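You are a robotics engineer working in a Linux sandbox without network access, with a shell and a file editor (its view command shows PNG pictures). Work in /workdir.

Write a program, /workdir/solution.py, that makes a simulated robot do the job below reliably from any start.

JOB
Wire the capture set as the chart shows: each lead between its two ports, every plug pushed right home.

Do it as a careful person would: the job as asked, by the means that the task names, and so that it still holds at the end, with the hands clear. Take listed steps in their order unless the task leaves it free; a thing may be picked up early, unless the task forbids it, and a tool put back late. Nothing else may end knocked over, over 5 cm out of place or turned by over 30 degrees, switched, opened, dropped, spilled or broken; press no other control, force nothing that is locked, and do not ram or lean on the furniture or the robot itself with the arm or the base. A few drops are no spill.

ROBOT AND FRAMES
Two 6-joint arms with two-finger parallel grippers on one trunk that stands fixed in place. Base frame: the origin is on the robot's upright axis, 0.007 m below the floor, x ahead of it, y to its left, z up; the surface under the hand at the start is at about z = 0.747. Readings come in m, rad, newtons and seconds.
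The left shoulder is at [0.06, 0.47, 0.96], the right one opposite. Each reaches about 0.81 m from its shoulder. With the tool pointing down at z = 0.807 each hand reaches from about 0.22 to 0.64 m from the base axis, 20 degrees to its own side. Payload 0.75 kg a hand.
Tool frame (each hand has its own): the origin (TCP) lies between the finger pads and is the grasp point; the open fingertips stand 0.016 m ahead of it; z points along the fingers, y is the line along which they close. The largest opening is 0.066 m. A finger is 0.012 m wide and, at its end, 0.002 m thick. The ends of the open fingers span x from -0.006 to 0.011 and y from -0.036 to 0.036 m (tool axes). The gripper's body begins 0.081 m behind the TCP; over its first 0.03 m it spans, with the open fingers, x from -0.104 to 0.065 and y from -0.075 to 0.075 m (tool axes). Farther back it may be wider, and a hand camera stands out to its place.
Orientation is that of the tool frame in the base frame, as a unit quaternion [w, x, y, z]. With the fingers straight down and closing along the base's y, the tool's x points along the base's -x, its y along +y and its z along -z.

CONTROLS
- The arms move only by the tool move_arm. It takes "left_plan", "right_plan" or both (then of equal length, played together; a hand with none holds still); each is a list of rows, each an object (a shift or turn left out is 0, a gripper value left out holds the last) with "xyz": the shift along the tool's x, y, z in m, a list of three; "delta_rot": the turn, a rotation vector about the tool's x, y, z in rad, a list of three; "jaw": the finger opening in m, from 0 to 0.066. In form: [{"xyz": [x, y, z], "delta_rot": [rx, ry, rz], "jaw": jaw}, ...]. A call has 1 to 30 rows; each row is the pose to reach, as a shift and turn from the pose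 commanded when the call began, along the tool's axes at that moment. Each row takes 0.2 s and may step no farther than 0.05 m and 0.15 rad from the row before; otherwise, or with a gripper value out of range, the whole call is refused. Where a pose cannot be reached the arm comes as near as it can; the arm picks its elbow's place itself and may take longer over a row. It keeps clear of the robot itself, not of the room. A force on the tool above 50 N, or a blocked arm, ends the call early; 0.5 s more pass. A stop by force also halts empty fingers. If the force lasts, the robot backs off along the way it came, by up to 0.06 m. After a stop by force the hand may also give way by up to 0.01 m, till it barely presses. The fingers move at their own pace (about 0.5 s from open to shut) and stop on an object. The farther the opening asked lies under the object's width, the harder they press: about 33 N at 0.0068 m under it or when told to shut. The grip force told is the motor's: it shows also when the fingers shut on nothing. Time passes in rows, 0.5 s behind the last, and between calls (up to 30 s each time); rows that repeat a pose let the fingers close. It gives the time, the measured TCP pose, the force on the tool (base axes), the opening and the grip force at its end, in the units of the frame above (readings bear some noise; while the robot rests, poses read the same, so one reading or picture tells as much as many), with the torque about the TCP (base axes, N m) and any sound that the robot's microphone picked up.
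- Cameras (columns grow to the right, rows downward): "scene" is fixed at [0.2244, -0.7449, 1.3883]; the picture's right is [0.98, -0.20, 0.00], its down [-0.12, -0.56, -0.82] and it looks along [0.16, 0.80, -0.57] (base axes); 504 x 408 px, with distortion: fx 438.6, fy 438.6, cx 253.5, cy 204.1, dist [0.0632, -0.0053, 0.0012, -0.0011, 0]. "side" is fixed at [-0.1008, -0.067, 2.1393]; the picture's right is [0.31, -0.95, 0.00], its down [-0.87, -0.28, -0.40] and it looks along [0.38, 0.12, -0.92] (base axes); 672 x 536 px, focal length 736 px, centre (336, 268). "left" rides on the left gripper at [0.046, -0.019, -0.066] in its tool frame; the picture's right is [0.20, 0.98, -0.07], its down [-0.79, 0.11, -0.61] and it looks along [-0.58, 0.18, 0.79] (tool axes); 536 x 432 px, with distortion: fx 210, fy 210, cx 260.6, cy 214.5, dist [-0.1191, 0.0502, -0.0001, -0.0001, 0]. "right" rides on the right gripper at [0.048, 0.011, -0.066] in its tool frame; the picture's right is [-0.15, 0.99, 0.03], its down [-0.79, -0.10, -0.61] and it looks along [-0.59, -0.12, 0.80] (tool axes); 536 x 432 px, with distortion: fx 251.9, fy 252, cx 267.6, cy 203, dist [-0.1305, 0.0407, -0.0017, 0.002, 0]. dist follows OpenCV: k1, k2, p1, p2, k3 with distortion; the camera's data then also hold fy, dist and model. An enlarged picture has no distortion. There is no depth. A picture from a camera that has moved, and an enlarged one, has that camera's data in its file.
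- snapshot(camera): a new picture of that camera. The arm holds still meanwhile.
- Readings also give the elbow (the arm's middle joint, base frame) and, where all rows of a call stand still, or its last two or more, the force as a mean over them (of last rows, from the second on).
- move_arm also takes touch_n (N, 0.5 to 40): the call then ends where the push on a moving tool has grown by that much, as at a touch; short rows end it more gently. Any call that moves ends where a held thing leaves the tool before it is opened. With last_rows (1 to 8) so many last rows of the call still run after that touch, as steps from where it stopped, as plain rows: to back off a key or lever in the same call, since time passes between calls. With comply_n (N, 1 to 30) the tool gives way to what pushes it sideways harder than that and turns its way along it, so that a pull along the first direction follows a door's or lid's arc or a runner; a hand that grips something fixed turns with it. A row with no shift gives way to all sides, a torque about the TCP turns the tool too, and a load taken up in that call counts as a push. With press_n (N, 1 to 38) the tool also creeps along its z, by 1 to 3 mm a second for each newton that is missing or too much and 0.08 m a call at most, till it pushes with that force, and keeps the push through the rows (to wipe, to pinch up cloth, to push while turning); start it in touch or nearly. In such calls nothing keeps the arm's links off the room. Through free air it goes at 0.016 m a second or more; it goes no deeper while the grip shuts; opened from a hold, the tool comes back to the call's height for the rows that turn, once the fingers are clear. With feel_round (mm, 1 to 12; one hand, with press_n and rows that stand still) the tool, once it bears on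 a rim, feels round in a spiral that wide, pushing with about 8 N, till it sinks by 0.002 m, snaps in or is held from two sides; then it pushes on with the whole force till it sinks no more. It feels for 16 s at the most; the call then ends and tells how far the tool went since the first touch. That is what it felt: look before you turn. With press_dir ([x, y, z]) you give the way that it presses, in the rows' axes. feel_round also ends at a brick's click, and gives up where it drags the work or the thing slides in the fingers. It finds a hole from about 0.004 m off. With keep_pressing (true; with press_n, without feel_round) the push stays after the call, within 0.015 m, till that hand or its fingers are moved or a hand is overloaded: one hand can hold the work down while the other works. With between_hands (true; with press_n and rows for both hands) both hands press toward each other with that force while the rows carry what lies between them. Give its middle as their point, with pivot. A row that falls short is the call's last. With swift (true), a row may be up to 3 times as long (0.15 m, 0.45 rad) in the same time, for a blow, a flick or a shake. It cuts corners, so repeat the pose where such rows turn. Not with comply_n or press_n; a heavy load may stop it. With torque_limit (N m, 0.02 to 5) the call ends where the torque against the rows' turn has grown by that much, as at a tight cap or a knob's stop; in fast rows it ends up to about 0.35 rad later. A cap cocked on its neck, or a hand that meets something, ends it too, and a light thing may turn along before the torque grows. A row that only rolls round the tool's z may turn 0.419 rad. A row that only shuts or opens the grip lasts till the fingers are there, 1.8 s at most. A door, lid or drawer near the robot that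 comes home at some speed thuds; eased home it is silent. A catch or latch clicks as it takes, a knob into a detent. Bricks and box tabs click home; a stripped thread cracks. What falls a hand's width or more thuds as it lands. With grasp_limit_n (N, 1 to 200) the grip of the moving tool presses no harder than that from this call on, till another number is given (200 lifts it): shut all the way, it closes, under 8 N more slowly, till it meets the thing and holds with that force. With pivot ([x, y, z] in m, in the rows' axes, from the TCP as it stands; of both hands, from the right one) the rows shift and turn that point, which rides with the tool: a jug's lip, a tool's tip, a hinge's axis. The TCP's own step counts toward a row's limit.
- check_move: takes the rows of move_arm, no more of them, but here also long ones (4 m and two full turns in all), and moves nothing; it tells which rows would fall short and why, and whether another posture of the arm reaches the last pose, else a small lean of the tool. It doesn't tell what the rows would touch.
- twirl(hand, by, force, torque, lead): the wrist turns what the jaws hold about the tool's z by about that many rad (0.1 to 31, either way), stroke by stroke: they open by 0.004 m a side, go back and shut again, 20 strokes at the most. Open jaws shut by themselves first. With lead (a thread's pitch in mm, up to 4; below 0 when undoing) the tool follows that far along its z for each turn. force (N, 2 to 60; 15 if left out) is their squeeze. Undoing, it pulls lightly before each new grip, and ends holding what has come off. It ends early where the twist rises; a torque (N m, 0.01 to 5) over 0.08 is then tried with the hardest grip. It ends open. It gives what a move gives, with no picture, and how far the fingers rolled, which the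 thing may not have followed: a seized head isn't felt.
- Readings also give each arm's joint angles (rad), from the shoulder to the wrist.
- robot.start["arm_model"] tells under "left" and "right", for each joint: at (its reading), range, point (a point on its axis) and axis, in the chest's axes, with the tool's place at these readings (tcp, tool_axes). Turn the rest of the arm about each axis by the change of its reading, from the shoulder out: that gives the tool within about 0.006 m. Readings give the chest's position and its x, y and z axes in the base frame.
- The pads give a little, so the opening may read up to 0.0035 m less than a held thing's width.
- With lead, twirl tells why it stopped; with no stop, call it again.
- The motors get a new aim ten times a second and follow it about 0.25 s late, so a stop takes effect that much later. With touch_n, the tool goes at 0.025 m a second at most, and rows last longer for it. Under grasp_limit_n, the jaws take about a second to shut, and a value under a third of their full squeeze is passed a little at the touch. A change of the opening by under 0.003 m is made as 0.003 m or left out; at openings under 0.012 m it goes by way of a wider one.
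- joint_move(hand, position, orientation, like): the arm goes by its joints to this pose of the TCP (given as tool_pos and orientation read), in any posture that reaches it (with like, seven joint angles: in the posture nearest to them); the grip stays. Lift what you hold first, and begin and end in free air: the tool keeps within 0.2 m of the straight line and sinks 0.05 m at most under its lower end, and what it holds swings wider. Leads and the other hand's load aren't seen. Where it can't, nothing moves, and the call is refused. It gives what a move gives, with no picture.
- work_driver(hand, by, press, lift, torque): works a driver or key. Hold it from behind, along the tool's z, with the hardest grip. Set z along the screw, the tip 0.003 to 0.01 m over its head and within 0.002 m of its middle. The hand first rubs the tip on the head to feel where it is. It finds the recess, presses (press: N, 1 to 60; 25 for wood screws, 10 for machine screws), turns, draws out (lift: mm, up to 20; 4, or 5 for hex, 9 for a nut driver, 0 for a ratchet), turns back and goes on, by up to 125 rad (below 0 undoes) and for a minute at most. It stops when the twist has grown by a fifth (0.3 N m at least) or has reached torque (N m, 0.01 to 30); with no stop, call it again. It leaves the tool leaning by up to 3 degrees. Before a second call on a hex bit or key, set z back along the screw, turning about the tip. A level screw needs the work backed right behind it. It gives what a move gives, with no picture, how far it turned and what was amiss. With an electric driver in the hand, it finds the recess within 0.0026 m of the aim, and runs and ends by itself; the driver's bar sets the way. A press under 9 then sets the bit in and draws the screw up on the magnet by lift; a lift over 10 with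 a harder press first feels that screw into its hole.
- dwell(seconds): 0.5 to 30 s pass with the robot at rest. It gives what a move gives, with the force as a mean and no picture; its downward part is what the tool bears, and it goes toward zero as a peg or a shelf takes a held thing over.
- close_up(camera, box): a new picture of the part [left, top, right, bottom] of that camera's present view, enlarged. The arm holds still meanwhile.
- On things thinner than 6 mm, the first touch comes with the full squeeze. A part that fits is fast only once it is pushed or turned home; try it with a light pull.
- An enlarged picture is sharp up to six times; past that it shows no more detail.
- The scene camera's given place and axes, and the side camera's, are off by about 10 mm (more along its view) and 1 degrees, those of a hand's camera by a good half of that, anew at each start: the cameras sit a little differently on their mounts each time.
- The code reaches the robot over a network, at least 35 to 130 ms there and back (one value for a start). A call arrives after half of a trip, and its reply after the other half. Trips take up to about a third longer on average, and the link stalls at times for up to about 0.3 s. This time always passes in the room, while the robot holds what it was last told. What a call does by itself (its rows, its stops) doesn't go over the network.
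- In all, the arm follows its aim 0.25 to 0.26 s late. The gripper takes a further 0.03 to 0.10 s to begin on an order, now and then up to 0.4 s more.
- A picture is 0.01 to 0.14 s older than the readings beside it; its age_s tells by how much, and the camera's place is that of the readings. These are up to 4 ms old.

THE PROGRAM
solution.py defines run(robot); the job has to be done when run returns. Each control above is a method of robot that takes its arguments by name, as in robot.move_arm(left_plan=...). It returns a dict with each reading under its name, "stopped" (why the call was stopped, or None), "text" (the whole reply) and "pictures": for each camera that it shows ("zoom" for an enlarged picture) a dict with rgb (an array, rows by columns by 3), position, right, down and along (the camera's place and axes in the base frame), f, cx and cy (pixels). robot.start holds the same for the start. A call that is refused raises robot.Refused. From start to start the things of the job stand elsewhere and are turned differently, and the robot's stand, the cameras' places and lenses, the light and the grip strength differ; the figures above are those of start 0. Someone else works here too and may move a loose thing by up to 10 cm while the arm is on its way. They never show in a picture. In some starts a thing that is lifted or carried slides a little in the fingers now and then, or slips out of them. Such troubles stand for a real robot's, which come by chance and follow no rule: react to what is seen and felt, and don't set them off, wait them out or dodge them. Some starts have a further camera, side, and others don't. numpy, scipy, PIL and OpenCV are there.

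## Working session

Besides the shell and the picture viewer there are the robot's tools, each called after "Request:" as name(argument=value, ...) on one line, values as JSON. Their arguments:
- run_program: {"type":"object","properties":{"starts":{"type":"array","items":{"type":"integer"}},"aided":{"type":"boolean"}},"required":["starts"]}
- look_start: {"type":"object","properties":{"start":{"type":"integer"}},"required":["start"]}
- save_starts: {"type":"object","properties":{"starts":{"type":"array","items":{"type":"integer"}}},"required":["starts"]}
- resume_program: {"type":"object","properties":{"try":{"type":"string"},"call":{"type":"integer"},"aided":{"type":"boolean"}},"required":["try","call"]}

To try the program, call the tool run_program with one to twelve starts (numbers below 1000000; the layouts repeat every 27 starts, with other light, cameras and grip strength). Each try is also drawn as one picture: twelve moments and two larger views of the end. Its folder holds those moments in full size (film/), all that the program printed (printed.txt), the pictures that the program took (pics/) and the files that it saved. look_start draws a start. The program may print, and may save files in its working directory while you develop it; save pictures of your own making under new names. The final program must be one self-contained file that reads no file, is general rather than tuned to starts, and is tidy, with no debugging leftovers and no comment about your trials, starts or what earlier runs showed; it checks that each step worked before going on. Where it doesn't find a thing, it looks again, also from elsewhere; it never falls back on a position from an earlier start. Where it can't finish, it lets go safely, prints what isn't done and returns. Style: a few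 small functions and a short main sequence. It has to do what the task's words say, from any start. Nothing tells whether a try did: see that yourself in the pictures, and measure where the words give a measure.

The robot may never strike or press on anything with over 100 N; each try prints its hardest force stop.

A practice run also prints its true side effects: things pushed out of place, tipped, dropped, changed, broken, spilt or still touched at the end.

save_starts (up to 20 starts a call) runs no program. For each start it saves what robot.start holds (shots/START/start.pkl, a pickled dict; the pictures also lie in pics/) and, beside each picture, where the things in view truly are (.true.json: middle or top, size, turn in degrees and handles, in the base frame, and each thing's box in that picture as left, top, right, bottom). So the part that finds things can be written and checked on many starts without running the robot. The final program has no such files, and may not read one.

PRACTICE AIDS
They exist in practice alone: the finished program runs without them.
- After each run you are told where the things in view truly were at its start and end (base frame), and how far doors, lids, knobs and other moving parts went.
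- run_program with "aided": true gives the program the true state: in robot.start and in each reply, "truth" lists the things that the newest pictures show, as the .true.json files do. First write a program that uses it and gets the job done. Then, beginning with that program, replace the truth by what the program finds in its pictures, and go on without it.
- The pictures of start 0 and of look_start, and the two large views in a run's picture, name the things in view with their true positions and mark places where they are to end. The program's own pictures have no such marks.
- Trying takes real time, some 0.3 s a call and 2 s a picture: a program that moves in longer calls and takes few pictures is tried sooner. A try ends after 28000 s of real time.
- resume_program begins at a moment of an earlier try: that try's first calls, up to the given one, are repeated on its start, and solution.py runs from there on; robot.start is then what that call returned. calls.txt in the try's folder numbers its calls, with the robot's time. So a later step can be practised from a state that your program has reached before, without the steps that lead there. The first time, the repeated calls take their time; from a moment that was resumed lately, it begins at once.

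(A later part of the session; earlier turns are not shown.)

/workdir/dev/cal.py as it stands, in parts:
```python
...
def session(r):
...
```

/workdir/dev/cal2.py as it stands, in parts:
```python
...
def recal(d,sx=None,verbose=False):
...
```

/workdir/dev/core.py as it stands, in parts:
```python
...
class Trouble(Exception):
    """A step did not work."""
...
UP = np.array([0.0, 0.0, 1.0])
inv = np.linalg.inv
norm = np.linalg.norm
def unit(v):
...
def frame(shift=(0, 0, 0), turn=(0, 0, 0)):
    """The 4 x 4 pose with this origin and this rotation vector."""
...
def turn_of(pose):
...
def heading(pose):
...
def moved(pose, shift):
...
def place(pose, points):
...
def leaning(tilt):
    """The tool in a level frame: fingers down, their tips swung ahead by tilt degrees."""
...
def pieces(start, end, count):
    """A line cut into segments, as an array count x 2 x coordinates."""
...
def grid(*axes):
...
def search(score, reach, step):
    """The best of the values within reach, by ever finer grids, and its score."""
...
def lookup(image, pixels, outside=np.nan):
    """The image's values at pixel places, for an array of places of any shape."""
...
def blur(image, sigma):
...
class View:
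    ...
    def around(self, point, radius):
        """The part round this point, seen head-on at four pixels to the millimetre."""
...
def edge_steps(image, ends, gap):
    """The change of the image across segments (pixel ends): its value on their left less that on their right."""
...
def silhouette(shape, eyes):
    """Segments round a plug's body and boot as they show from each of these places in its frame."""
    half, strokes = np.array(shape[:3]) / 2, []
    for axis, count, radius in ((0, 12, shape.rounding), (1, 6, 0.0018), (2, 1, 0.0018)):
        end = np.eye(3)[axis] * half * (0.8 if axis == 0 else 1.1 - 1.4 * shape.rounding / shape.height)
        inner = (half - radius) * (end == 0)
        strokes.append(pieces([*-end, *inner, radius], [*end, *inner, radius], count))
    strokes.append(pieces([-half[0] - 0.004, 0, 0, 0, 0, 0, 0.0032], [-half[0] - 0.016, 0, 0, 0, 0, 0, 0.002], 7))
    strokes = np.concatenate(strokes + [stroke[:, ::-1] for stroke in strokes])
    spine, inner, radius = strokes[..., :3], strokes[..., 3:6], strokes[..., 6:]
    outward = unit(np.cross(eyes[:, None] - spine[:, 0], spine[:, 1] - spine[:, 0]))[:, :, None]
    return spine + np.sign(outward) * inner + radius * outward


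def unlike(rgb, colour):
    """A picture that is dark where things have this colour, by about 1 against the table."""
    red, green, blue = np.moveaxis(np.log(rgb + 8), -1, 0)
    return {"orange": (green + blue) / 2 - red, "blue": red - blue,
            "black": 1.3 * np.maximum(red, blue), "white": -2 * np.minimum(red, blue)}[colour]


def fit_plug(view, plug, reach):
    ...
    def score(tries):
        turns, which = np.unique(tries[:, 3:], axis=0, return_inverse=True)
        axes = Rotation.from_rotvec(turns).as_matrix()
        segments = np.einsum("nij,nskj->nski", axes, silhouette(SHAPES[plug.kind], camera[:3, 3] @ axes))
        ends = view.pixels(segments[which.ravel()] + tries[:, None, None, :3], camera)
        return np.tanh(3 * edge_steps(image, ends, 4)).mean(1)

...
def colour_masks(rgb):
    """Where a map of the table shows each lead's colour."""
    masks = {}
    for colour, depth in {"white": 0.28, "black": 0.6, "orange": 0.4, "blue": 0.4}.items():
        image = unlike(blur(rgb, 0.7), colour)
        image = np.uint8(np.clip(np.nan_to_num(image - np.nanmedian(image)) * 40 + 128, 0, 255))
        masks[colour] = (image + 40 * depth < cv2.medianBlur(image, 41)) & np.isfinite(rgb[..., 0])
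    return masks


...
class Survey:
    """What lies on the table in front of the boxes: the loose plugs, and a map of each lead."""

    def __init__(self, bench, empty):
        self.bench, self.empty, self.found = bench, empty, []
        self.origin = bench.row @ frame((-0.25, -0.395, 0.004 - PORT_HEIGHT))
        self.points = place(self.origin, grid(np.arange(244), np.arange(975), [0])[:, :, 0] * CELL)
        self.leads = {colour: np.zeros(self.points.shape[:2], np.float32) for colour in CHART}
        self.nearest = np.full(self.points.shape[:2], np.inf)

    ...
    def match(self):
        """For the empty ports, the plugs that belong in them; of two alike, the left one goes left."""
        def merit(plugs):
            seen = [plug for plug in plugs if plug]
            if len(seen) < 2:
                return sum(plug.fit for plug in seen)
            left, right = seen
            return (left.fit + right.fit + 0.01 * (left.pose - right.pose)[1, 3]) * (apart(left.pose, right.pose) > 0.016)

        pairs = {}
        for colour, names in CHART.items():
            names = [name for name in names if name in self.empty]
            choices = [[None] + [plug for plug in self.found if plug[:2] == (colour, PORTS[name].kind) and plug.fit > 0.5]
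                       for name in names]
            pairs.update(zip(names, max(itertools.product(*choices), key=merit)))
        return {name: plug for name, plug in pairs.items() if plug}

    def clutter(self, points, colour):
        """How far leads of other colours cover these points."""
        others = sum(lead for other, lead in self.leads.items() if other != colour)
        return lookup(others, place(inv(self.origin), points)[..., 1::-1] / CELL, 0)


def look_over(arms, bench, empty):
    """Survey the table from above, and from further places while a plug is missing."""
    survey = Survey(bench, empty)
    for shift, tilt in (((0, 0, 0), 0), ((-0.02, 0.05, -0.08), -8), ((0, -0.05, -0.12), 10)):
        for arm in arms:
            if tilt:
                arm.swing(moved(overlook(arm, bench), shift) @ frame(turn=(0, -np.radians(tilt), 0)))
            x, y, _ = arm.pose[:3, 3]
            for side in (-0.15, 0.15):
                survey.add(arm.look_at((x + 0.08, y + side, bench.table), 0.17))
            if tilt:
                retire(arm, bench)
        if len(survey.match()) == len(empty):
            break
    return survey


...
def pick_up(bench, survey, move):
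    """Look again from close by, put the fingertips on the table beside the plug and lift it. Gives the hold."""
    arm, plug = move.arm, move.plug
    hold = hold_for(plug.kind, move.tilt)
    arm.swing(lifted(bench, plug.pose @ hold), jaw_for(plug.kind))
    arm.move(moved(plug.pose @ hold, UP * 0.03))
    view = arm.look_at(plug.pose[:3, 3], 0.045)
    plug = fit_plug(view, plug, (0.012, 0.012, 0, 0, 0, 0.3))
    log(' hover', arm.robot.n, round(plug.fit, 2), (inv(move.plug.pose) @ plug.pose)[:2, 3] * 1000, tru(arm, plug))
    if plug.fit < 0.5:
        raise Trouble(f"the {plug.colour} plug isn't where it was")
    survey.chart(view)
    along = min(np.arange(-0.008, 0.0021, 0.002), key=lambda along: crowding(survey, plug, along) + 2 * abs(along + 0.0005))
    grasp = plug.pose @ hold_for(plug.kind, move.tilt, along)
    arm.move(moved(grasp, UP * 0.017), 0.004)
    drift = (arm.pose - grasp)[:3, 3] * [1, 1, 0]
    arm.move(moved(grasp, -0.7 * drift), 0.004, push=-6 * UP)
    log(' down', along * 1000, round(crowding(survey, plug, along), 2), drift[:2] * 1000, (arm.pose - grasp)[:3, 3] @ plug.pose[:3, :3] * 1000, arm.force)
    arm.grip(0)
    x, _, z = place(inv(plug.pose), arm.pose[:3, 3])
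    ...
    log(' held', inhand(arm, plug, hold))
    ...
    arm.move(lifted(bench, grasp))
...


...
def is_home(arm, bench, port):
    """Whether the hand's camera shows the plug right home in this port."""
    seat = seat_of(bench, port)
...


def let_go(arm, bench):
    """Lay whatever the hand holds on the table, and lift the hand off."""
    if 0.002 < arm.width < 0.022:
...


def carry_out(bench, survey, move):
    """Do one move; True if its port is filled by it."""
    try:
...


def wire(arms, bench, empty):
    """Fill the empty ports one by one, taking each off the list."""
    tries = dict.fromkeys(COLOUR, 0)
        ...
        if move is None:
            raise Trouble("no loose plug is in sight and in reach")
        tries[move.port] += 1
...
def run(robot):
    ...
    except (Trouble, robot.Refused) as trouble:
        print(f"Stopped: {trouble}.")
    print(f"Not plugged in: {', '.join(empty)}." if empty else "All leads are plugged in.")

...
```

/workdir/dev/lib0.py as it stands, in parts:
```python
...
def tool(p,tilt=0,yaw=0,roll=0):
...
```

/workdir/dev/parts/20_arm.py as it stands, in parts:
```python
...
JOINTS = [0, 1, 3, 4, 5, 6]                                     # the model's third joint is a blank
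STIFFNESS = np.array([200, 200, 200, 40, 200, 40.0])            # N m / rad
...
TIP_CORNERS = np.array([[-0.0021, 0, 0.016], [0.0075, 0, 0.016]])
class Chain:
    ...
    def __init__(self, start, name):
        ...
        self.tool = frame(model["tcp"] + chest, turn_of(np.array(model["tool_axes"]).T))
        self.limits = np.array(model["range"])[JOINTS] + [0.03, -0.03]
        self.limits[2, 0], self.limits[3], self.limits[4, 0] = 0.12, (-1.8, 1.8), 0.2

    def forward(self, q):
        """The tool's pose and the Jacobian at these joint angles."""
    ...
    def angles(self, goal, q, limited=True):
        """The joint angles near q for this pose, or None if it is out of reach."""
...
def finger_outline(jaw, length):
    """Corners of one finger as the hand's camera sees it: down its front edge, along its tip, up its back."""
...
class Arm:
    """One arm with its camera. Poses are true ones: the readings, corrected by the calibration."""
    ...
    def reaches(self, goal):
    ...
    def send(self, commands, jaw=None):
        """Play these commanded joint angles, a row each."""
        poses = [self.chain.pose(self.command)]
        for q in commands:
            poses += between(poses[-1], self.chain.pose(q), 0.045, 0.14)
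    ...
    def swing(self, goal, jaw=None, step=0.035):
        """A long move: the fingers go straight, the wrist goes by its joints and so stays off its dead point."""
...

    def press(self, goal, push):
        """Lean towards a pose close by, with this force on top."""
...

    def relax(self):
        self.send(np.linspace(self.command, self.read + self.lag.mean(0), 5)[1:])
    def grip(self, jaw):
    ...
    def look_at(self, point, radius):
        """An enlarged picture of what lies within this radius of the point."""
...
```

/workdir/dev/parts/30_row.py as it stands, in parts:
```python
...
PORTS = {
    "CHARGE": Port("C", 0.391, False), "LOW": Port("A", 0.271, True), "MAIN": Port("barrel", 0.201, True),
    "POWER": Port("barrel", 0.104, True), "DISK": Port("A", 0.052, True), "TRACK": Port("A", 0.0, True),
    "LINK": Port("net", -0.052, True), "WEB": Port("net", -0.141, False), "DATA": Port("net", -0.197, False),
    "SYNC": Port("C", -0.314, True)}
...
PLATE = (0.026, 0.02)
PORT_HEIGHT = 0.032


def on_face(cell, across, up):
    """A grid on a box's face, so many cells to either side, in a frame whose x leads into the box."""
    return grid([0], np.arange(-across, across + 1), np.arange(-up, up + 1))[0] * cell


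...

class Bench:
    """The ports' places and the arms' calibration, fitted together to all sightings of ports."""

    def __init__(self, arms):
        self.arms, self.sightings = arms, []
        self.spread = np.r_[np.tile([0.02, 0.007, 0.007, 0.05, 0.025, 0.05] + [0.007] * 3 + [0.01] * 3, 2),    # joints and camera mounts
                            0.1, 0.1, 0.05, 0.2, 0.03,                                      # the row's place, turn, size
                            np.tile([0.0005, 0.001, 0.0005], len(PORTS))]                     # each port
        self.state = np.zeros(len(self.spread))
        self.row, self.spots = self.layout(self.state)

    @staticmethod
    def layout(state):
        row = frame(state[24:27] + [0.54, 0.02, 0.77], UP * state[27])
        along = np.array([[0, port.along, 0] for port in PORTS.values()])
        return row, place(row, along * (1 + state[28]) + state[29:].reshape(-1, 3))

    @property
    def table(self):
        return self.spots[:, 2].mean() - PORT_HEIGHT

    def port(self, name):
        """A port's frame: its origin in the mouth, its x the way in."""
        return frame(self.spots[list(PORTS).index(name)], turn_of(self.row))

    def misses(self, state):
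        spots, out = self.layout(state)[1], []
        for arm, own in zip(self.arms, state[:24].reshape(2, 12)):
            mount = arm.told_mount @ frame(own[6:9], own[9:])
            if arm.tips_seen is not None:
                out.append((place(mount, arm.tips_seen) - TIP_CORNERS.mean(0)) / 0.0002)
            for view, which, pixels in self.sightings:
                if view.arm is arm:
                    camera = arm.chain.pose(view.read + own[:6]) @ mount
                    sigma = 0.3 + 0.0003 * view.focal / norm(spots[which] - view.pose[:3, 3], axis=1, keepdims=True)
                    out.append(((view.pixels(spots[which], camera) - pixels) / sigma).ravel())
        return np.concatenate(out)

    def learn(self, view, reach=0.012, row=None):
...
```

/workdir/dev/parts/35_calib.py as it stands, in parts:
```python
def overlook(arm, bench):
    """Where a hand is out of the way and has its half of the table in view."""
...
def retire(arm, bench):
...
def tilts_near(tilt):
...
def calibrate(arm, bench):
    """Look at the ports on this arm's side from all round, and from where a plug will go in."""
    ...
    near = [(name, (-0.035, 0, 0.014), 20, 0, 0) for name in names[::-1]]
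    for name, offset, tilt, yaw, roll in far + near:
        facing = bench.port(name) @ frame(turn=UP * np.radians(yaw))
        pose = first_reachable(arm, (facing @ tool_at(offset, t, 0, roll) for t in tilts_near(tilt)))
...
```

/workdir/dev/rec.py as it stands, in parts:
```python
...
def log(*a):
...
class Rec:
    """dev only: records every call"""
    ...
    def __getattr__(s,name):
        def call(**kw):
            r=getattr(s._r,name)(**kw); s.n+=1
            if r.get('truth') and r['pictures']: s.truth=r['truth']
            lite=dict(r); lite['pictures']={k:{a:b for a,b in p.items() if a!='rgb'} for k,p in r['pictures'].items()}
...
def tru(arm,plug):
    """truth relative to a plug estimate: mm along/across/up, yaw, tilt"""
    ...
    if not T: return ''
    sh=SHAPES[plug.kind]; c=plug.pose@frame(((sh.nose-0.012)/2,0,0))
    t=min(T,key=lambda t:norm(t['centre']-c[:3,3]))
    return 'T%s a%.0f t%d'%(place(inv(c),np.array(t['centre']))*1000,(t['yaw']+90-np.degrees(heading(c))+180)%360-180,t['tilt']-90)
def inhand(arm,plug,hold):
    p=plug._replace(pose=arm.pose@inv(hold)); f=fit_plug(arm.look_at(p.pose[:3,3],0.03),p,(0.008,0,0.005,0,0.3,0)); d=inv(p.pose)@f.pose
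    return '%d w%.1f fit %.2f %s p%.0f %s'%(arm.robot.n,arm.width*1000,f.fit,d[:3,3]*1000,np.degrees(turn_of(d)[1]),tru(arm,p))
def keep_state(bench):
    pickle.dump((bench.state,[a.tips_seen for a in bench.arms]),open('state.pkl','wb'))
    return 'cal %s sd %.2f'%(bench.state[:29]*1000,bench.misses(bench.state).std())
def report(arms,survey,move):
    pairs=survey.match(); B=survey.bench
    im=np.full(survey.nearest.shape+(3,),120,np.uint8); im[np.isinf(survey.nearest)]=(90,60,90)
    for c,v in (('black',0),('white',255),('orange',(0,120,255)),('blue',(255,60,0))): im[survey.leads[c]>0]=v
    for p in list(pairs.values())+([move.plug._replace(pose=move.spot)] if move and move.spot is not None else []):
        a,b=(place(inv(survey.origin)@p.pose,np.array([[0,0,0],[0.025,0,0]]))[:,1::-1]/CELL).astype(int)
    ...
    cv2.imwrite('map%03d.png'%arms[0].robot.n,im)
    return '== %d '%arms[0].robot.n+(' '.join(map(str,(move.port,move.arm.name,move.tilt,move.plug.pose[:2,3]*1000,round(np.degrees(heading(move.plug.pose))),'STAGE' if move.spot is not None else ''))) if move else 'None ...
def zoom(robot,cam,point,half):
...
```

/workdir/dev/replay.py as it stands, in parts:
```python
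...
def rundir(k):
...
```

View /workdir/view/a.png

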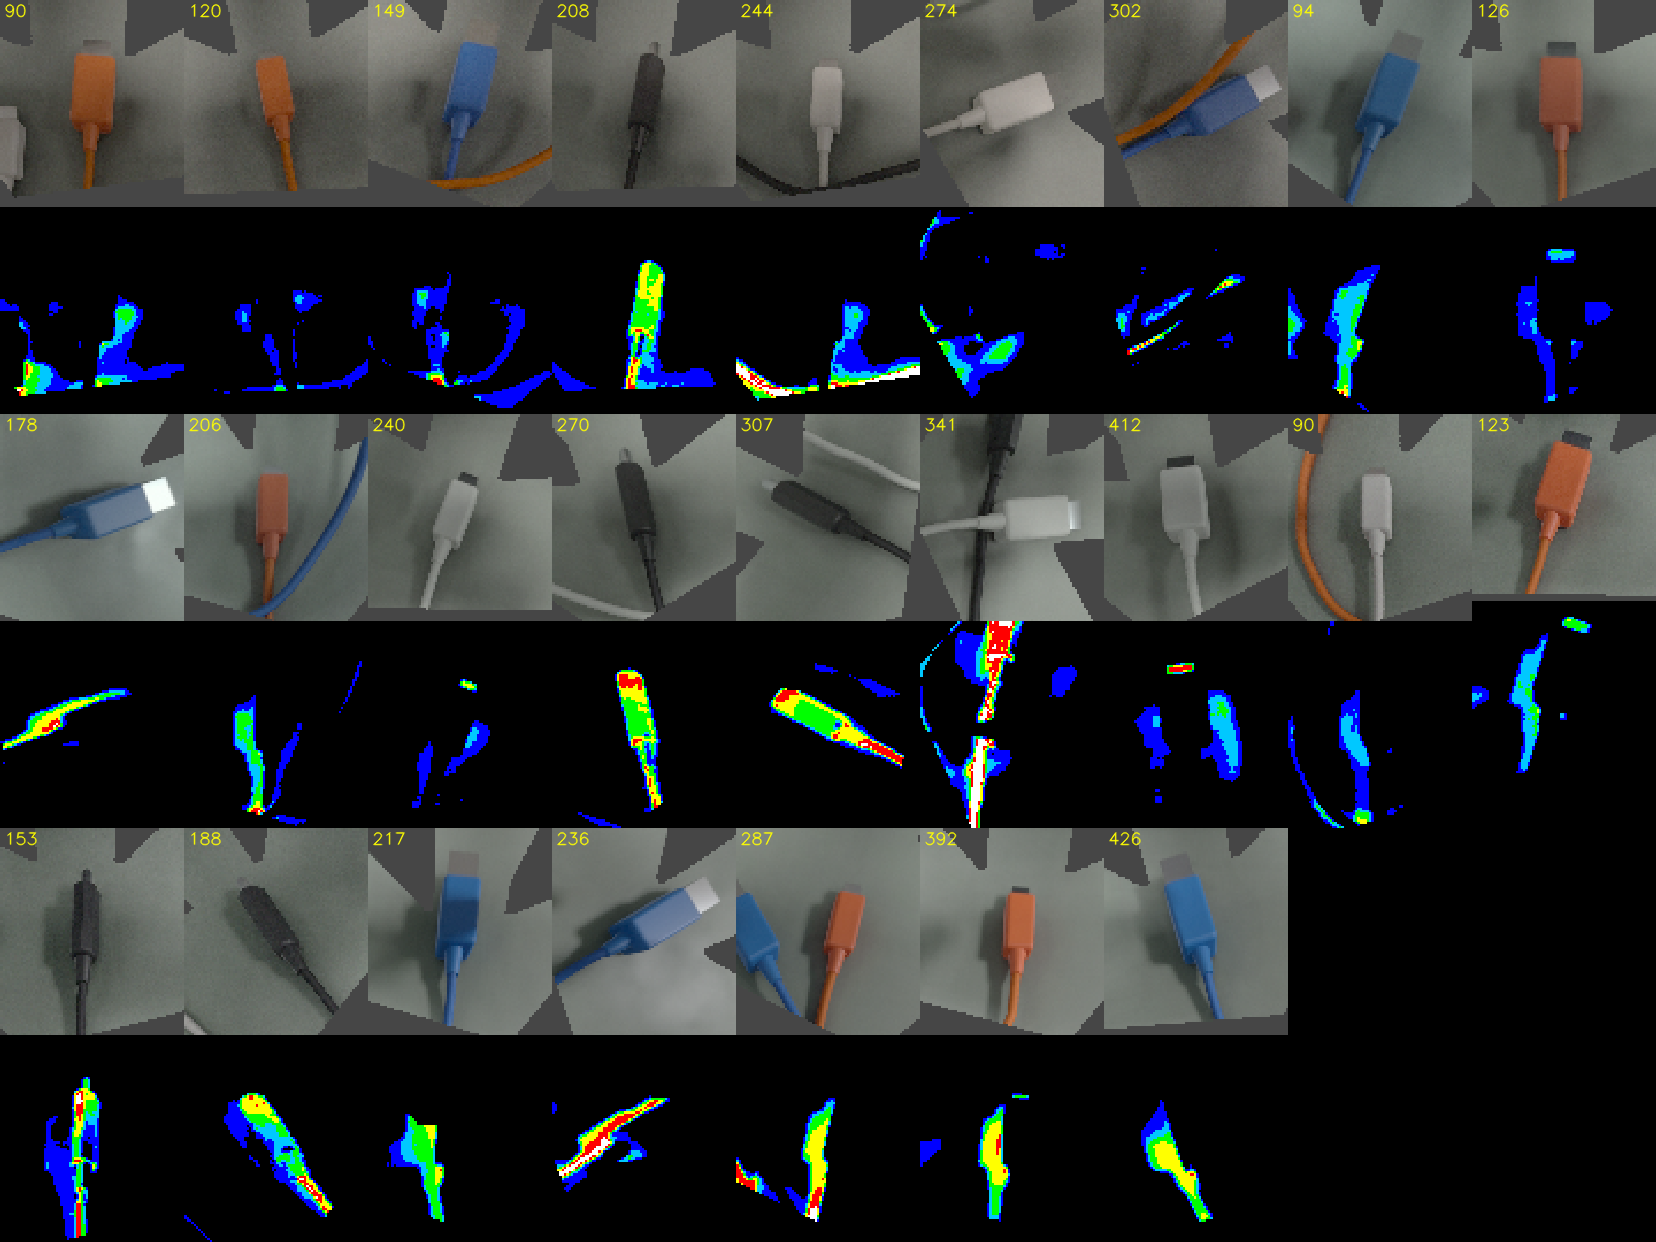

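```bash
cd /workdir/dev; rm -f sfm_*.pkl fing.pkl; cp -r parts parts_v2; cat > ed.py <<'E'
def sub(p,*pairs):
    p='/workdir/dev/'+p; s=open(p).read()
    for a,b in zip(pairs[::2],pairs[1::2]):
        assert s.count(a)==1,(p,s.count(a),a); s=s.replace(a,b)
    open(p,'w').write(s)
def cut(p,a,b,new):
    """replace from marker a up to (not including) marker b"""
    p='/workdir/dev/'+p; s=open(p).read(); i=s.index(a); j=s.index(b,i+1) if b else len(s)
    open(p,'w').write(s[:i]+new+s[j:])
E
python3 - <<'E'
from ed import *
sub('parts/20_arm.py',
'''        self.limits = np.array(model["range"])[JOINTS] + [0.03, -0.03]
''','''        self.ends = np.array(model["range"])[JOINTS] + [0.004, -0.004]
        self.limits = self.ends + [0.04, -0.04]
''',
'''        poses = [self.chain.pose(self.command)]
''','''        commands, poses = np.clip(commands, *self.chain.ends.T), [self.chain.pose(self.command)]
''')
cut('parts/20_arm.py','    def press(','    def relax','''    def press(self, way, force):
        """Push this way from where the tool stands, yielding to all sides."""
        jacobian = self.chain.forward(self.q)[1]
        step = self.chain.angles(moved(self.pose, way * 0.0015), self.q, False) - self.q
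        lead = self.lag.mean(0) + np.tanh(step / 0.0005) * (self.lag[1] - self.lag[0]) / 2
        self.send([self.read + step + lead + jacobian[:3].T @ way * force / STIFFNESS] * 2)

''')
cut('parts/30_row.py','class Bench','    def misses','''class Bench:
    """The ports' places and the arms' calibration, fitted together to all sightings of ports."""

    def __init__(self, arms):
        self.arms, self.sightings = arms, []
        joints, camera = [0.02, 0.007, 0.007, 0.05, 0.025, 0.05], [0.007] * 3 + [0.01] * 3
        self.spread = np.r_[joints, camera, joints, camera,
                            0.1, 0.1, 0.05, 0.2, 0.03,                      # the row's place, turn and length
                            np.tile([0.0005, 0.001, 0.0005], len(PORTS)),
                            0.04]                                           # the size of all things with USB-C
        self.state = np.zeros(len(self.spread))
        self.row, self.spots = self.layout(self.state)

    @staticmethod
    def layout(state):
        row = frame(state[24:27] + [0.54, 0.02, 0.77], UP * state[27])
        along = np.outer([port.along for port in PORTS.values()], [0, 1 + state[28], 0])
        grown = np.outer([port.kind == "C" for port in PORTS.values()], [-0.04, 0, PORT_HEIGHT]) * state[-1]
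        return row, place(row, along + grown + state[29:-1].reshape(-1, 3))

    @property
    def table(self):
        return self.row[2, 3] - PORT_HEIGHT

    def port(self, name):
        """A port's frame: its origin in the mouth, its x the way in."""
        return frame(self.spots[list(PORTS).index(name)], turn_of(self.row))

    def shape(self, name):
        """The shape of the plug that fits this port."""
        kind = PORTS[name].kind
        return Shape(*np.multiply(SHAPES[kind], 1 + self.state[-1] * (kind == "C")))

    def seat(self, name):
        """The pose of a plug that is home in this port."""
        return self.port(name) @ frame((-self.shape(name).length / 2, 0, 0))

''')
sub('parts/30_row.py','''PORT_HEIGHT = 0.032
''','''PORT_HEIGHT = 0.032

# A plug's frame has its origin in the middle of the body, x towards the nose and z up.
Shape = namedtuple("Shape", "length width height rounding nose")
SHAPES = {"A": Shape(0.027, 0.017, 0.0097, 0.0018, 0.008), "C": Shape(0.0238, 0.013, 0.009, 0.0018, 0.0065),
          "net": Shape(0.025, 0.015, 0.013, 0.0018, 0.0115), "barrel": Shape(0.027, 0.0114, 0.0114, 0.0057, 0.009)}
''')
sub('parts/35_calib.py','''    for name, offset, tilt, yaw, roll in far + near:
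''','''    aside = [(names[-1], (-0.035, y, 0.02), 20, 0, 0) for y in (-0.065, 0.065)]
    for name, offset, tilt, yaw, roll in far + aside + near:
''')
E
cat > parts/40_plug.py <<'E'
# ---------------------------------------------------------------- finding plugs

CHART = {"white": ("CHARGE", "LOW"), "black": ("MAIN", "POWER"), "orange": ("TRACK", "SYNC"), "blue": ("LINK", "DATA")}
COLOUR = {name: colour for colour, names in CHART.items() for name in names}
Plug = namedtuple("Plug", "colour shape pose fit")
CELL = 0.001


def silhouette(shape, eyes):
    """Segments round a plug's body and boot as they show from each of these places in its frame."""
    half, strokes = np.array(shape[:3]) / 2, []
    for axis, count, radius in ((0, 12, shape.rounding), (1, 6, 0.0018), (2, 1, 0.0018)):
        end = np.eye(3)[axis] * half * (0.8 if axis == 0 else 1.1 - 1.4 * shape.rounding / shape.height)
        inner = (half - radius) * (end == 0)
        strokes.append(pieces([*-end, *inner, radius], [*end, *inner, radius], count))
    strokes.append(pieces([-half[0] - 0.004, 0, 0, 0, 0, 0, 0.0032], [-half[0] - 0.016, 0, 0, 0, 0, 0, 0.002], 7))
    strokes = np.concatenate(strokes + [stroke[:, ::-1] for stroke in strokes])
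    spine, inner, radius = strokes[..., :3], strokes[..., 3:6], strokes[..., 6:]
    outward = unit(np.cross(eyes[:, None] - spine[:, 0], spine[:, 1] - spine[:, 0]))[:, :, None]
    return spine + np.sign(outward) * inner + radius * outward


def unlike(rgb, colour):
    """A picture that is dark where things have this colour, by about 1 against the table."""
    red, green, blue = np.moveaxis(np.log(rgb + 8), -1, 0)
    return {"orange": (green + blue) / 2 - red, "blue": red - blue,
            "black": 1.3 * np.maximum(red, blue), "white": -2 * np.minimum(red, blue)}[colour]


def fit_plug(views, plug, reach):
    """The plug where its outline fits the views best, within reach (shifts, then turns, in its frame) of its pose."""
    views = [view.around(plug.pose[:3, 3], 0.035 + max(reach[:3])) for view in views]
    images = [unlike(blur(view.rgb, 2), plug.colour) for view in views]

    def score(tries):
        turns, which = np.unique(tries[:, 3:], axis=0, return_inverse=True)
        axes, total = Rotation.from_rotvec(turns).as_matrix(), 0
        for view, image in zip(views, images):
            camera = inv(plug.pose) @ view.pose
            segments = np.einsum("nij,nskj->nski", axes, silhouette(plug.shape, camera[:3, 3] @ axes))
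            ends = view.pixels(segments[which.ravel()] + tries[:, None, None, :3], camera)
            total += np.tanh(3 * edge_steps(image, ends, 4)).mean(1)
        return total / len(views)

    best, fit = search(score, reach, [0.0012] * 3 + [0.1] * 3)
    return plug._replace(pose=plug.pose @ frame(best[:3], best[3:]), fit=fit)


def closed(mask, size):
    return cv2.morphologyEx(np.float32(mask), cv2.MORPH_CLOSE, cv2.getStructuringElement(cv2.MORPH_ELLIPSE, (size, size)))


def colour_masks(rgb):
    """Where a map of the table shows each lead's colour."""
    masks = {}
    for colour, depth in {"white": 0.28, "black": 0.65, "orange": 0.4, "blue": 0.4}.items():
        image = unlike(blur(rgb, 0.7), colour)
        image = np.uint8(np.clip(np.nan_to_num(image - np.nanmedian(image)) * 40 + 128, 0, 255))
        masks[colour] = (image + 40 * depth < cv2.medianBlur(image, 41)) & np.isfinite(rgb[..., 0])
    return masks


def without_specks(mask):
    """Only the long runs of a mask, which shadows and glints are not."""
    labels = ndimage.label(cv2.dilate(mask, np.ones((7, 7))))[0]
    long = [0] + [np.hypot(*labels[box].shape) > 65 for box in ndimage.find_objects(labels)]
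    return mask * np.float32(long)[labels]


def apart(one, other):
    return norm((one - other)[:3, 3])


class Survey:
    """What lies on the table in front of the boxes: the loose plugs, and a map of each lead."""

    def __init__(self, bench, empty):
        self.bench, self.empty, self.found = bench, empty, []
        self.origin = bench.row @ frame((-0.25, -0.395, 0.004 - PORT_HEIGHT))
        self.points = place(self.origin, grid(np.arange(244), np.arange(975), [0])[:, :, 0] * CELL)
        self.leads = {colour: np.zeros(self.points.shape[:2], np.float32) for colour in CHART}
        self.nearest = np.full(self.points.shape[:2], np.inf)

    def add(self, view):
        """Seek plugs in this view, and draw the leads anew where it is the closest so far."""
        pixels = view.pixels(self.points)
        rgb = lookup(view.rgb, pixels)
        for seat in [self.bench.seat(name) for name in COLOUR if name not in self.empty]:
            rgb[norm(pixels - view.pixels(seat[:3, 3]), axis=2) < 0.017 * view.focal / apart(seat, view.pose)] = np.nan
        distance = norm(self.points - view.pose[:3, 3], axis=2)
        closer = (distance < self.nearest) & np.isfinite(blur(rgb[..., 0], 1))
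        self.nearest[closer] = distance[closer]
        for colour, mask in colour_masks(rgb).items():
            self.leads[colour] = without_specks(np.where(closer, mask, self.leads[colour]))
            bulk = blur(closed(mask, 11), 5)
            for point in self.points[(bulk > 0.5) & (bulk == ndimage.maximum_filter(bulk, 25))][::-1][:8]:
                for shape in {self.bench.shape(name) for name in CHART[colour] if name in self.empty}:
                    guess = Plug(colour, shape, frame(point + UP * (shape.height / 2 - 0.004)), 0)
                    self.found.append(fit_plug([view], guess, (0.008, 0.008, 0, 0, 0, np.pi)))

    def match(self):
        """For the empty ports, the plugs that belong in them; of two alike, the left one goes left."""
        def merit(plugs):
            seen = [plug for plug in plugs if plug]
            if len(seen) < 2:
                return sum(plug.fit for plug in seen)
            left, right = seen
            return (left.fit + right.fit + 0.01 * (left.pose - right.pose)[1, 3]) * (apart(left.pose, right.pose) > 0.016)

        pairs = {}
        for colour, names in CHART.items():
            names = [name for name in names if name in self.empty]
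            likely = [plug for plug in self.found if plug.colour == colour and plug.fit > 0.5]
            choices = [[None] + [plug for plug in likely if plug.shape == self.bench.shape(name)] for name in names]
            pairs.update(zip(names, max(itertools.product(*choices), key=merit)))
        return {name: plug for name, plug in pairs.items() if plug}

    def clutter(self, points, colour):
        """How far leads of other colours cover these points."""
        others = sum(lead for other, lead in self.leads.items() if other != colour)
        return lookup(others, place(inv(self.origin), points)[..., 1::-1] / CELL, 0)

    def lies_under(self, colour, other):
        """Whether the other lead crosses over this one, as a gap in it shows."""
        pieces_of = ndimage.label(self.leads[colour], np.ones((3, 3)))[0]
        bridged = ndimage.maximum_filter(pieces_of, 15) > ndimage.minimum_filter(np.where(pieces_of, pieces_of, 9999), 15)
        return (bridged * self.leads[other]).sum() > 15


def look_over(bench, empty):
    """Survey the table from above, and from further places while a plug is missing."""
    survey = Survey(bench, empty)
    for shift, tilt in (((0, 0, 0), 0), ((-0.02, 0.05, -0.08), -8), ((0, -0.05, -0.12), 10)):
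        for arm in bench.arms:
            if tilt:
                arm.swing(moved(overlook(arm, bench), shift) @ frame(turn=(0, -np.radians(tilt), 0)))
            x, y, _ = arm.pose[:3, 3]
            for side in (-0.15, 0.15):
                survey.add(arm.look_at((x + 0.08, y + side, bench.table), 0.17))
            if tilt:
                retire(arm, bench)
        if len(survey.match()) == len(empty):
            break
    return survey


E
cat > parts/45_plan.py <<'E'
# ---------------------------------------------------------------- choosing a move

Move = namedtuple("Move", "arm plug port hold direct")          # direct: straight to the port, not to a handier spot
LIFT = 0.05


def hold_for(shape, tilt, along=0.0, rise=0.0):
    """The tool in a plug's frame: the fingertips beside the body, this much above its underside."""
    tips = place(leaning(tilt), TIP_CORNERS)
    return moved(leaning(tilt), (along - tips[:, 0].mean(), 0, rise - shape.height / 2 - tips[:, 2].min()))


def jaw_for(shape):
    return shape.width + 0.013


def clears_boxes(bench, tool):
    """Whether the half-open hand keeps off the boxes and the chart behind them."""
    fingers = [finger_outline(0.032, length) for length in (0.03, 0.06, 0.09)]
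    body = [(0.065, 0.045, -0.05), (0.065, 0.075, -0.081), (-0.104, 0.075, -0.081), (-0.104, 0.075, -0.12)]
    points = np.vstack([*fingers, body])
    x, _, z = place(inv(bench.row) @ tool, np.r_[points, points * [1, -1, 1]]).T
    return np.all(x < np.where(z < 0.05, -0.003, 0.055 + 0.35 * z))


def lifted(bench, tool):
    """The pose above this one, and back from the boxes, that a carry starts or ends in."""
    near = max(0, place(inv(bench.row), tool[:3, 3])[0] + 0.06)
    return moved(tool, UP * LIFT - bench.row[:3, 0] * near)


def can_pick(arm, bench, tool):
    return clears_boxes(bench, tool) and arm.reaches(tool) and arm.reaches(lifted(bench, tool))


def can_plug(arm, bench, port, hold):
    seat = bench.seat(port)
    return (clears_boxes(bench, seat @ hold)
            and all(arm.reaches(seat @ frame(shift) @ hold) for shift in ((0.005, 0, 0), (-0.03, 0, 0), (-0.05, 0, 0.02))))


def direct_move(bench, plug, port, along=0.0):
    """A way to take the plug straight to its port, or None."""
    middle = (plug.pose + bench.port(port))[1, 3]
    for tilt, arm in itertools.product(tilts_near(20), sorted(bench.arms, key=lambda arm: -arm.side * middle)):
        hold = hold_for(plug.shape, tilt, along)
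        if can_plug(arm, bench, port, hold) and can_pick(arm, bench, plug.pose @ hold):
            return Move(arm, plug, port, hold, True)
    return None


def free_spot(survey, move, hold):
    """A clear place where the held plug can be laid so that it can go to its port from there, or None."""
    bench, (arm, plug, port) = survey.bench, move[:3]
    z = bench.table + plug.shape.height / 2 - bench.port(port)[2, 3]
    shifts = grid(np.arange(-0.16, -0.045, 0.01), np.arange(-0.36, 0.361, 0.01), [z]).reshape(-1, 3)
    shifts = shifts[np.abs(shifts[:, 1] + PORTS[port].along - 0.06) < 0.38]
    patch = grid(np.arange(-0.04, 0.028, 0.002), np.arange(-0.022, 0.023, 0.002), [0]).reshape(-1, 3)
    crowd = survey.clutter(place(bench.port(port), shifts[:, None] + patch), plug.colour).mean(1)
    for shift in shifts[np.argsort(norm(shifts - [-0.08, 0, z], axis=1) + 0.5 * np.sqrt(crowd))]:
        spot = bench.port(port) @ frame(shift)
        settled = [plug._replace(pose=spot @ frame((0, 0.012 * side, 0), UP * 0.2 * side)) for side in (1, -1)]
        if (spot[1, 3] * arm.side > -0.05 and can_pick(arm, bench, spot @ hold)
                and all(direct_move(bench, there, port) for there in settled)):
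            return spot
    return None


def staged_move(survey, plug, port, along, rise):
    """A way to lay the plug where it is handier, or None."""
    for tilt, arm in itertools.product(sorted(range(-40, 45, 5), key=lambda tilt: abs(tilt - 20)), survey.bench.arms):
        move = Move(arm, plug, port, hold_for(plug.shape, tilt, along, rise), False)
        if can_pick(arm, survey.bench, plug.pose @ move.hold) and free_spot(survey, move, move.hold) is not None:
            return move
    return None


def crowding(survey, plug, along):
    """How much of the fingers' place beside the plug other leads take up."""
    half = jaw_for(plug.shape) / 2 + 0.003
    patch = grid(along + np.arange(-0.007, 0.0071, 0.001), np.arange(-half, half, 0.001), [0])
    return survey.clutter(place(plug.pose, patch), plug.colour).mean()


def roomiest(survey, plug, first, last):
    """Where along the plug the fingers have most room, and the crowding there."""
    along = min(np.arange(first, last + 1e-6, 0.001), key=lambda x: crowding(survey, plug, x) + 3 * abs(x))
    return along, crowding(survey, plug, along)


def awkwardness(survey, pairs, port):
    """How much speaks against filling this port now."""
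    plug = pairs[port]
    cost = min(1, 10 * roomiest(survey, plug, -0.004, 0.002)[1]) + 0.1 * abs(heading(plug.pose))
    for name, other in pairs.items():
        x, y, _ = place(inv(survey.bench.port(port)), other.pose[:3, 3])
        if other.colour != plug.colour:
            cost += 1.0 * np.exp(-(y / (0.02 - 0.1 * x)) ** 2) * (1 + 3 * x)       # the lead would come down on that plug
            cost += 0.4 * survey.lies_under(plug.colour, other.colour)              # it would drag that plug along
        elif name != port:
            cost += 0.5                                                             # a lead that is begun comes first
            cost += 1.2 * (y * np.sign(PORTS[name].along - PORTS[port].along) < 0.02)   # the lead's ends would cross
    return cost


def choose_move(survey, tries):
    pairs = survey.match()
    for port in sorted(pairs, key=lambda port: awkwardness(survey, pairs, port) + 0.3 * max(tries[port] - 2, 0)):
        plug = pairs[port]
        along, crowd = roomiest(survey, plug, -0.004, 0.002)
        if crowd > 0.03 and tries[port] % 2 == 0:
            move = staged_move(survey, plug, port, roomiest(survey, plug, -0.009, 0.009)[0], 0.0045)
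        else:
            move = direct_move(survey.bench, plug, port, along) or staged_move(survey, plug, port, along, 0)
        if move:
            return move
    return None


E
cat > parts/50_job.py <<'E'
# ---------------------------------------------------------------- handling plugs

def holds(arm, shape):
    return -0.003 < arm.width - shape.width < 0.0002


def look_closely(bench, move):
    """The plug's pose, from two looks out of the hand above it."""
    arm, plug, grasp = move.arm, move.plug, move.plug.pose @ move.hold
    sides = (moved(lifted(bench, grasp), plug.pose[:3, 1] * y) for y in (0.055 * arm.side, -0.045 * arm.side, 0))
    views = []
    for pose in first_reachable(arm, (pose for pose in sides if clears_boxes(bench, pose))), moved(grasp, UP * 0.03):
        arm.swing(pose, jaw_for(plug.shape))
        views.append(arm.look_at(plug.pose[:3, 3], 0.04))
    plug = fit_plug(views[1:], plug, (0.012, 0.012, 0, 0, 0, 0.3))
    log(' hover', arm.robot.n, round(plug.fit, 2), (inv(move.plug.pose) @ plug.pose)[:2, 3] * 1000, tru(arm, plug))
    plug = fit_plug(views, plug, (0.01, 0.003, 0.008, 0, 0.3, 0))
    plug = fit_plug(views, plug, (0.001, 0.001, 0.001, 0, 0.1, 0.1))
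    log(' stereo', round(plug.fit, 2), 'z%.1f p%.0f' % ((plug.pose[2, 3] - bench.table - plug.shape.height / 2) * 1000, np.degrees(plug.pose[2, 0])), tru(arm, plug))
    if plug.fit < 0.5:
        raise Trouble(f"the {plug.colour} plug isn't where it was")
    return plug


def pick_up(bench, move):
    """Put the fingertips down beside the plug, grip it and lift it. Gives the tool's pose in the plug's frame."""
    arm, plug = move.arm, look_closely(bench, move)
    flat = frame([*plug.pose[:2, 3], bench.table + plug.shape.height / 2], UP * heading(plug.pose))
    grasp = moved(flat @ move.hold, UP * max(0, (plug.pose - flat)[2, 3] - 0.004))
    on_table = place(grasp, TIP_CORNERS)[:, 2].min() < bench.table + 0.002
    arm.move(moved(grasp, UP * 0.017), 0.004)
    drift = (arm.pose - grasp)[:3, 3] - UP * 0.017
    arm.move(moved(grasp, -0.7 * drift), 0.004, push=-4 * UP * on_table)
    log(' down', move.hold[0, 3].round(4), drift * 1000, (arm.pose - grasp)[:3, 3] @ plug.pose[:3, :3] * 1000, arm.force)
    arm.grip(0)
    x, _, z = place(inv(plug.pose), arm.pose[:3, 3])
    hold = moved(leaning(np.degrees(np.arcsin(arm.pose[:3, 2] @ plug.pose[:3, 0]))), (x, 0, z))
    log(' grip', round((arm.width - plug.shape.width) * 1000, 1), (hold - move.hold)[:3, 3] * 1000, tru(arm, plug._replace(pose=arm.pose @ inv(hold))))
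    if arm.width < 0.003:
        raise Trouble(f"the fingers missed the {plug.colour} plug")
    arm.move(moved(arm.pose, UP * 0.02), 0.007)
    arm.move(lifted(bench, grasp))
    return hold


def set_down(arm, bench, tool, shape):
    arm.swing(lifted(bench, tool), step=0.025)
    arm.move(moved(tool, UP * 0.015))
    arm.move(tool, 0.004, push=-2 * UP)
    arm.grip(jaw_for(shape))
    arm.move(moved(arm.pose, UP * LIFT))


def nose_in(arm, mouth, hold, shape):
    """Bring the held plug to the pose where its tip meets the port, after dry runs to learn how the arm strays."""
    tip, bias = np.array([shape.length / 2 + shape.nose, 0, 0]), np.zeros(3)
    for gain in (1, 0.5, 0.4):
        arm.move(mouth @ frame(bias - [0.022, 0, 0]) @ hold, 0.008)
        arm.move(mouth @ frame(bias - [0.004, 0, 0]) @ hold, 0.004)
        miss = place(inv(mouth) @ arm.pose @ inv(hold), tip) - tip + [0.004, 0, 0]
        log('  aim', miss * 1000)
        bias -= gain * miss
        if gain < 1 and norm(miss[1:]) < 0.001:
            break
    arm.move(mouth @ frame(bias - [0.02, 0, 0]) @ hold, 0.008)
    arm.move(mouth @ frame(bias + [0.002, 0, 0]) @ hold, 0.004)


def push_home(arm, seat, hold, plug):
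    """Push harder and harder till the plug snaps home. False if it doesn't."""
    snaps, gaps = arm.snaps, []
    for force in range(3, 31, 3):
        gaps.append(-(inv(seat) @ arm.pose @ inv(hold))[0, 3])
        log('  in', force - 3, tipat(arm, seat, hold, plug))
        snapped = arm.snaps > snaps
        stuck = force > 12 and gaps[0] - gaps[-1] < 0.0015 and gaps[-1] > plug.shape.nose - 0.003
        if norm(arm.force) > 40 or gaps[-1] < -0.004 or (stuck and not snapped):
            break
        arm.press(seat[:3, 0], force)
        if snapped:
            break
    log('  end', force, arm.snaps > snaps, tipat(arm, seat, hold, plug))
    arm.relax()
    return arm.snaps > snaps


def plug_in(bench, move, hold):
    """Carry the held plug to its port and push it home, trying round the mouth if it doesn't go in."""
    arm, shape, seat = move.arm, move.plug.shape, bench.seat(move.port)
    arm.swing(seat @ frame((-0.05, 0, 0.02)) @ hold, step=0.025)
    log(' held', tru(arm, move.plug._replace(pose=arm.pose @ inv(hold))))
    for z in (0, 0.0022, -0.0022):
        if not holds(arm, shape):
            break
        nose_in(arm, seat @ frame((-shape.nose, 0, z)), hold, shape)
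        if push_home(arm, seat, hold, move.plug):
            arm.grip(jaw_for(shape))
            arm.move(moved(arm.pose, UP * 0.025 - seat[:3, 0] * 0.004), 0.007)
            return True
    arm.move(seat @ frame((-0.04, 0, 0)) @ hold)
    return False


def is_home(arm, bench, port):
    """Whether the hand's camera shows the plug right home in this port."""
    seat = bench.seat(port)
    plug = fit_plug([arm.look_at(seat[:3, 3], 0.035)], Plug(COLOUR[port], bench.shape(port), seat, 0), (0.012, 0.003, 0, 0, 0, 0))
    log(' home?', port, arm.robot.n, round(plug.fit, 2), (inv(seat) @ plug.pose)[:2, 3] * 1000, tru(arm, plug))
    return plug.fit > 0.35


def let_go(arm, bench):
    """Lay whatever the hand holds on the table, and lift the hand off."""
    if 0.002 < arm.width < 0.022:
        height = place(arm.pose, TIP_CORNERS)[:, 2].min() - bench.table
        back = moved(lifted(bench, arm.pose), -UP * LIFT)
        arm.move(back)
        arm.move(moved(back, UP * (0.004 - height)))
        arm.grip(0.032)
    arm.move(lifted(bench, arm.pose))


def carry_out(survey, move):
    """Do one move; True if its port is filled by it."""
    bench, arm, shape = survey.bench, move.arm, move.plug.shape
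    try:
        hold = pick_up(bench, move)
        firm = holds(arm, shape) and apart(hold, move.hold) < 0.005
        if move.direct and firm and can_plug(arm, bench, move.port, hold) and plug_in(bench, move, hold):
            return is_home(arm, bench, move.port)
        spot = free_spot(survey, move, hold)
        log(' lay down', firm, spot is not None and spot[:2, 3] * 1000)
        if spot is None or arm.width < 0.003:
            raise Trouble(f"the {move.plug.colour} plug can't be laid down as meant")
        set_down(arm, bench, spot @ hold, shape)
    except Trouble as trouble:
        log(' TROUBLE', trouble, arm.robot.n)
        let_go(arm, bench)
    finally:
        retire(arm, bench)
    return False


def wire(bench, empty):
    """Fill the empty ports one by one, taking each off the list."""
    tries = dict.fromkeys(COLOUR, 0)
    while empty and sum(tries.values()) < 18:
        survey = look_over(bench, empty)
        move = choose_move(survey, tries)
        log(report(survey, move))
        if move is None:
            raise Trouble("no loose plug is in sight and in reach")
        tries[move.port] += 1
        if carry_out(survey, move):
            empty.remove(move.port)


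def run(robot):
    log((robot := Rec(robot)).n)
    bench, empty = Bench([Arm(robot, "left"), Arm(robot, "right")]), list(COLOUR)
    try:
        for arm in bench.arms[::-1]:
            retire(arm, bench)
        for arm in bench.arms:
            calibrate(arm, bench)
            retire(arm, bench)
        log(keep_state(bench))
        wire(bench, empty)
    except (Trouble, robot.Refused) as trouble:
        print(f"Stopped: {trouble}.")
    print(f"Not plugged in: {', '.join(empty)}." if empty else "All leads are plugged in.")
    log(verdict(robot, bench))
E
python3 - <<'E'
from ed import *
sub('rec.py',"if r.get('truth') and r['pictures']: s.truth","if r.get('truth'): s.truth","sh=SHAPES[plug.kind]","sh=plug.shape",
"def report(arms,survey,move):\n    pairs=survey.match(); B=survey.bench","def report(survey,move):\n    pairs=survey.match(); B=survey.bench; arms=B.arms",
"list(pairs.values())+([move.plug._replace(pose=move.spot)] if move and move.spot is not None else [])","pairs.values()",
"map%03d","map%04d","move.tilt,","round(np.degrees(np.arcsin(move.hold[0,2]))),","'STAGE' if move.spot is not None else ''","'' if move.direct else 'STAGE','c%.2f'%roomiest(survey,move.plug,-0.004,0.002)[1]","awkwardness(B,","awkwardness(",
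"'cal %s sd %.2f'%(bench.state[:29]*1000,","'cal C%.3f %s sd %.2f'%(bench.state[-1],{tuple(t['size']) for t in bench.arms[0].robot.truth or [] if t['name']=='white plug' and t['size'][2]<.045},")
cut('rec.py','def inhand','def keep_state','''def tipat(arm,seat,hold,plug):
    tip=np.array([plug.shape.length/2+plug.shape.nose,0,0]); p=arm.pose@inv(hold)
    return '%s F%s %s'%((place(inv(seat)@p,tip)-tip)*1000,np.round(arm.force@seat[:3,:3]).astype(int),tru(arm,plug._replace(pose=p)))
def verdict(robot,bench):
    for a in bench.arms: a.look_at(place(bench.row,(-0.07,0.04+0.2*a.side,0)),0.18)
    return 'END %d'%robot.n
''')
E
python3 build.py none.py; python3 -c "
from cal2 import *
for r in ('013_start0','013_start2','013_start12','010_start17'):
    A,B=recal(rundir(r)); print(B.state[-1],B.state[29:-1].reshape(-1,3)[[0,-1]].ravel()*1000)
B,view,L,lg=session('013_start12'); import time
S=Survey(B,['CHARGE','LOW','LINK','DATA','SYNC']); t=time.time()
for n in (386,387,388,389): S.add(view(n))
print(time.time()-t,[(a,b) for a in CHART for b in CHART if a!=b and S.lies_under(a,b)]); m=choose_move(S,dict.fromkeys(COLOUR,0)); print(m.port,m.direct,time.time()-t)
P=S.match()
for p in P: t=time.time(); print(p,staged_move(S,P[p],p,0,0) is not None,time.time()-t)
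"
```

```text
-0.03533188293657281 [ 0.1  0.4 -0.   0.3  0.4  0.4]
-0.022180141854720656 [ 0.1  0.1  0.4  0.2 -0.  -0.2]
-0.08308767753876234 [-0.   0.  -0.2  0.3 -0.1  0.1]
0.014072066520895897 [-0.1  0.7 -0.  -0.1  0.5 -0.1]
2.3776402473449707 [('white', 'black'), ('orange', 'white'), ('orange', 'blue'), ('blue', 'orange')]
CHARGE True 2.4802064895629883
CHARGE True 0.0327301025390625
LOW True 0.03499770164489746
SYNC True 0.03998279571533203
LINK True 1.580932378768921
DATA True 0.039986371994018555
```

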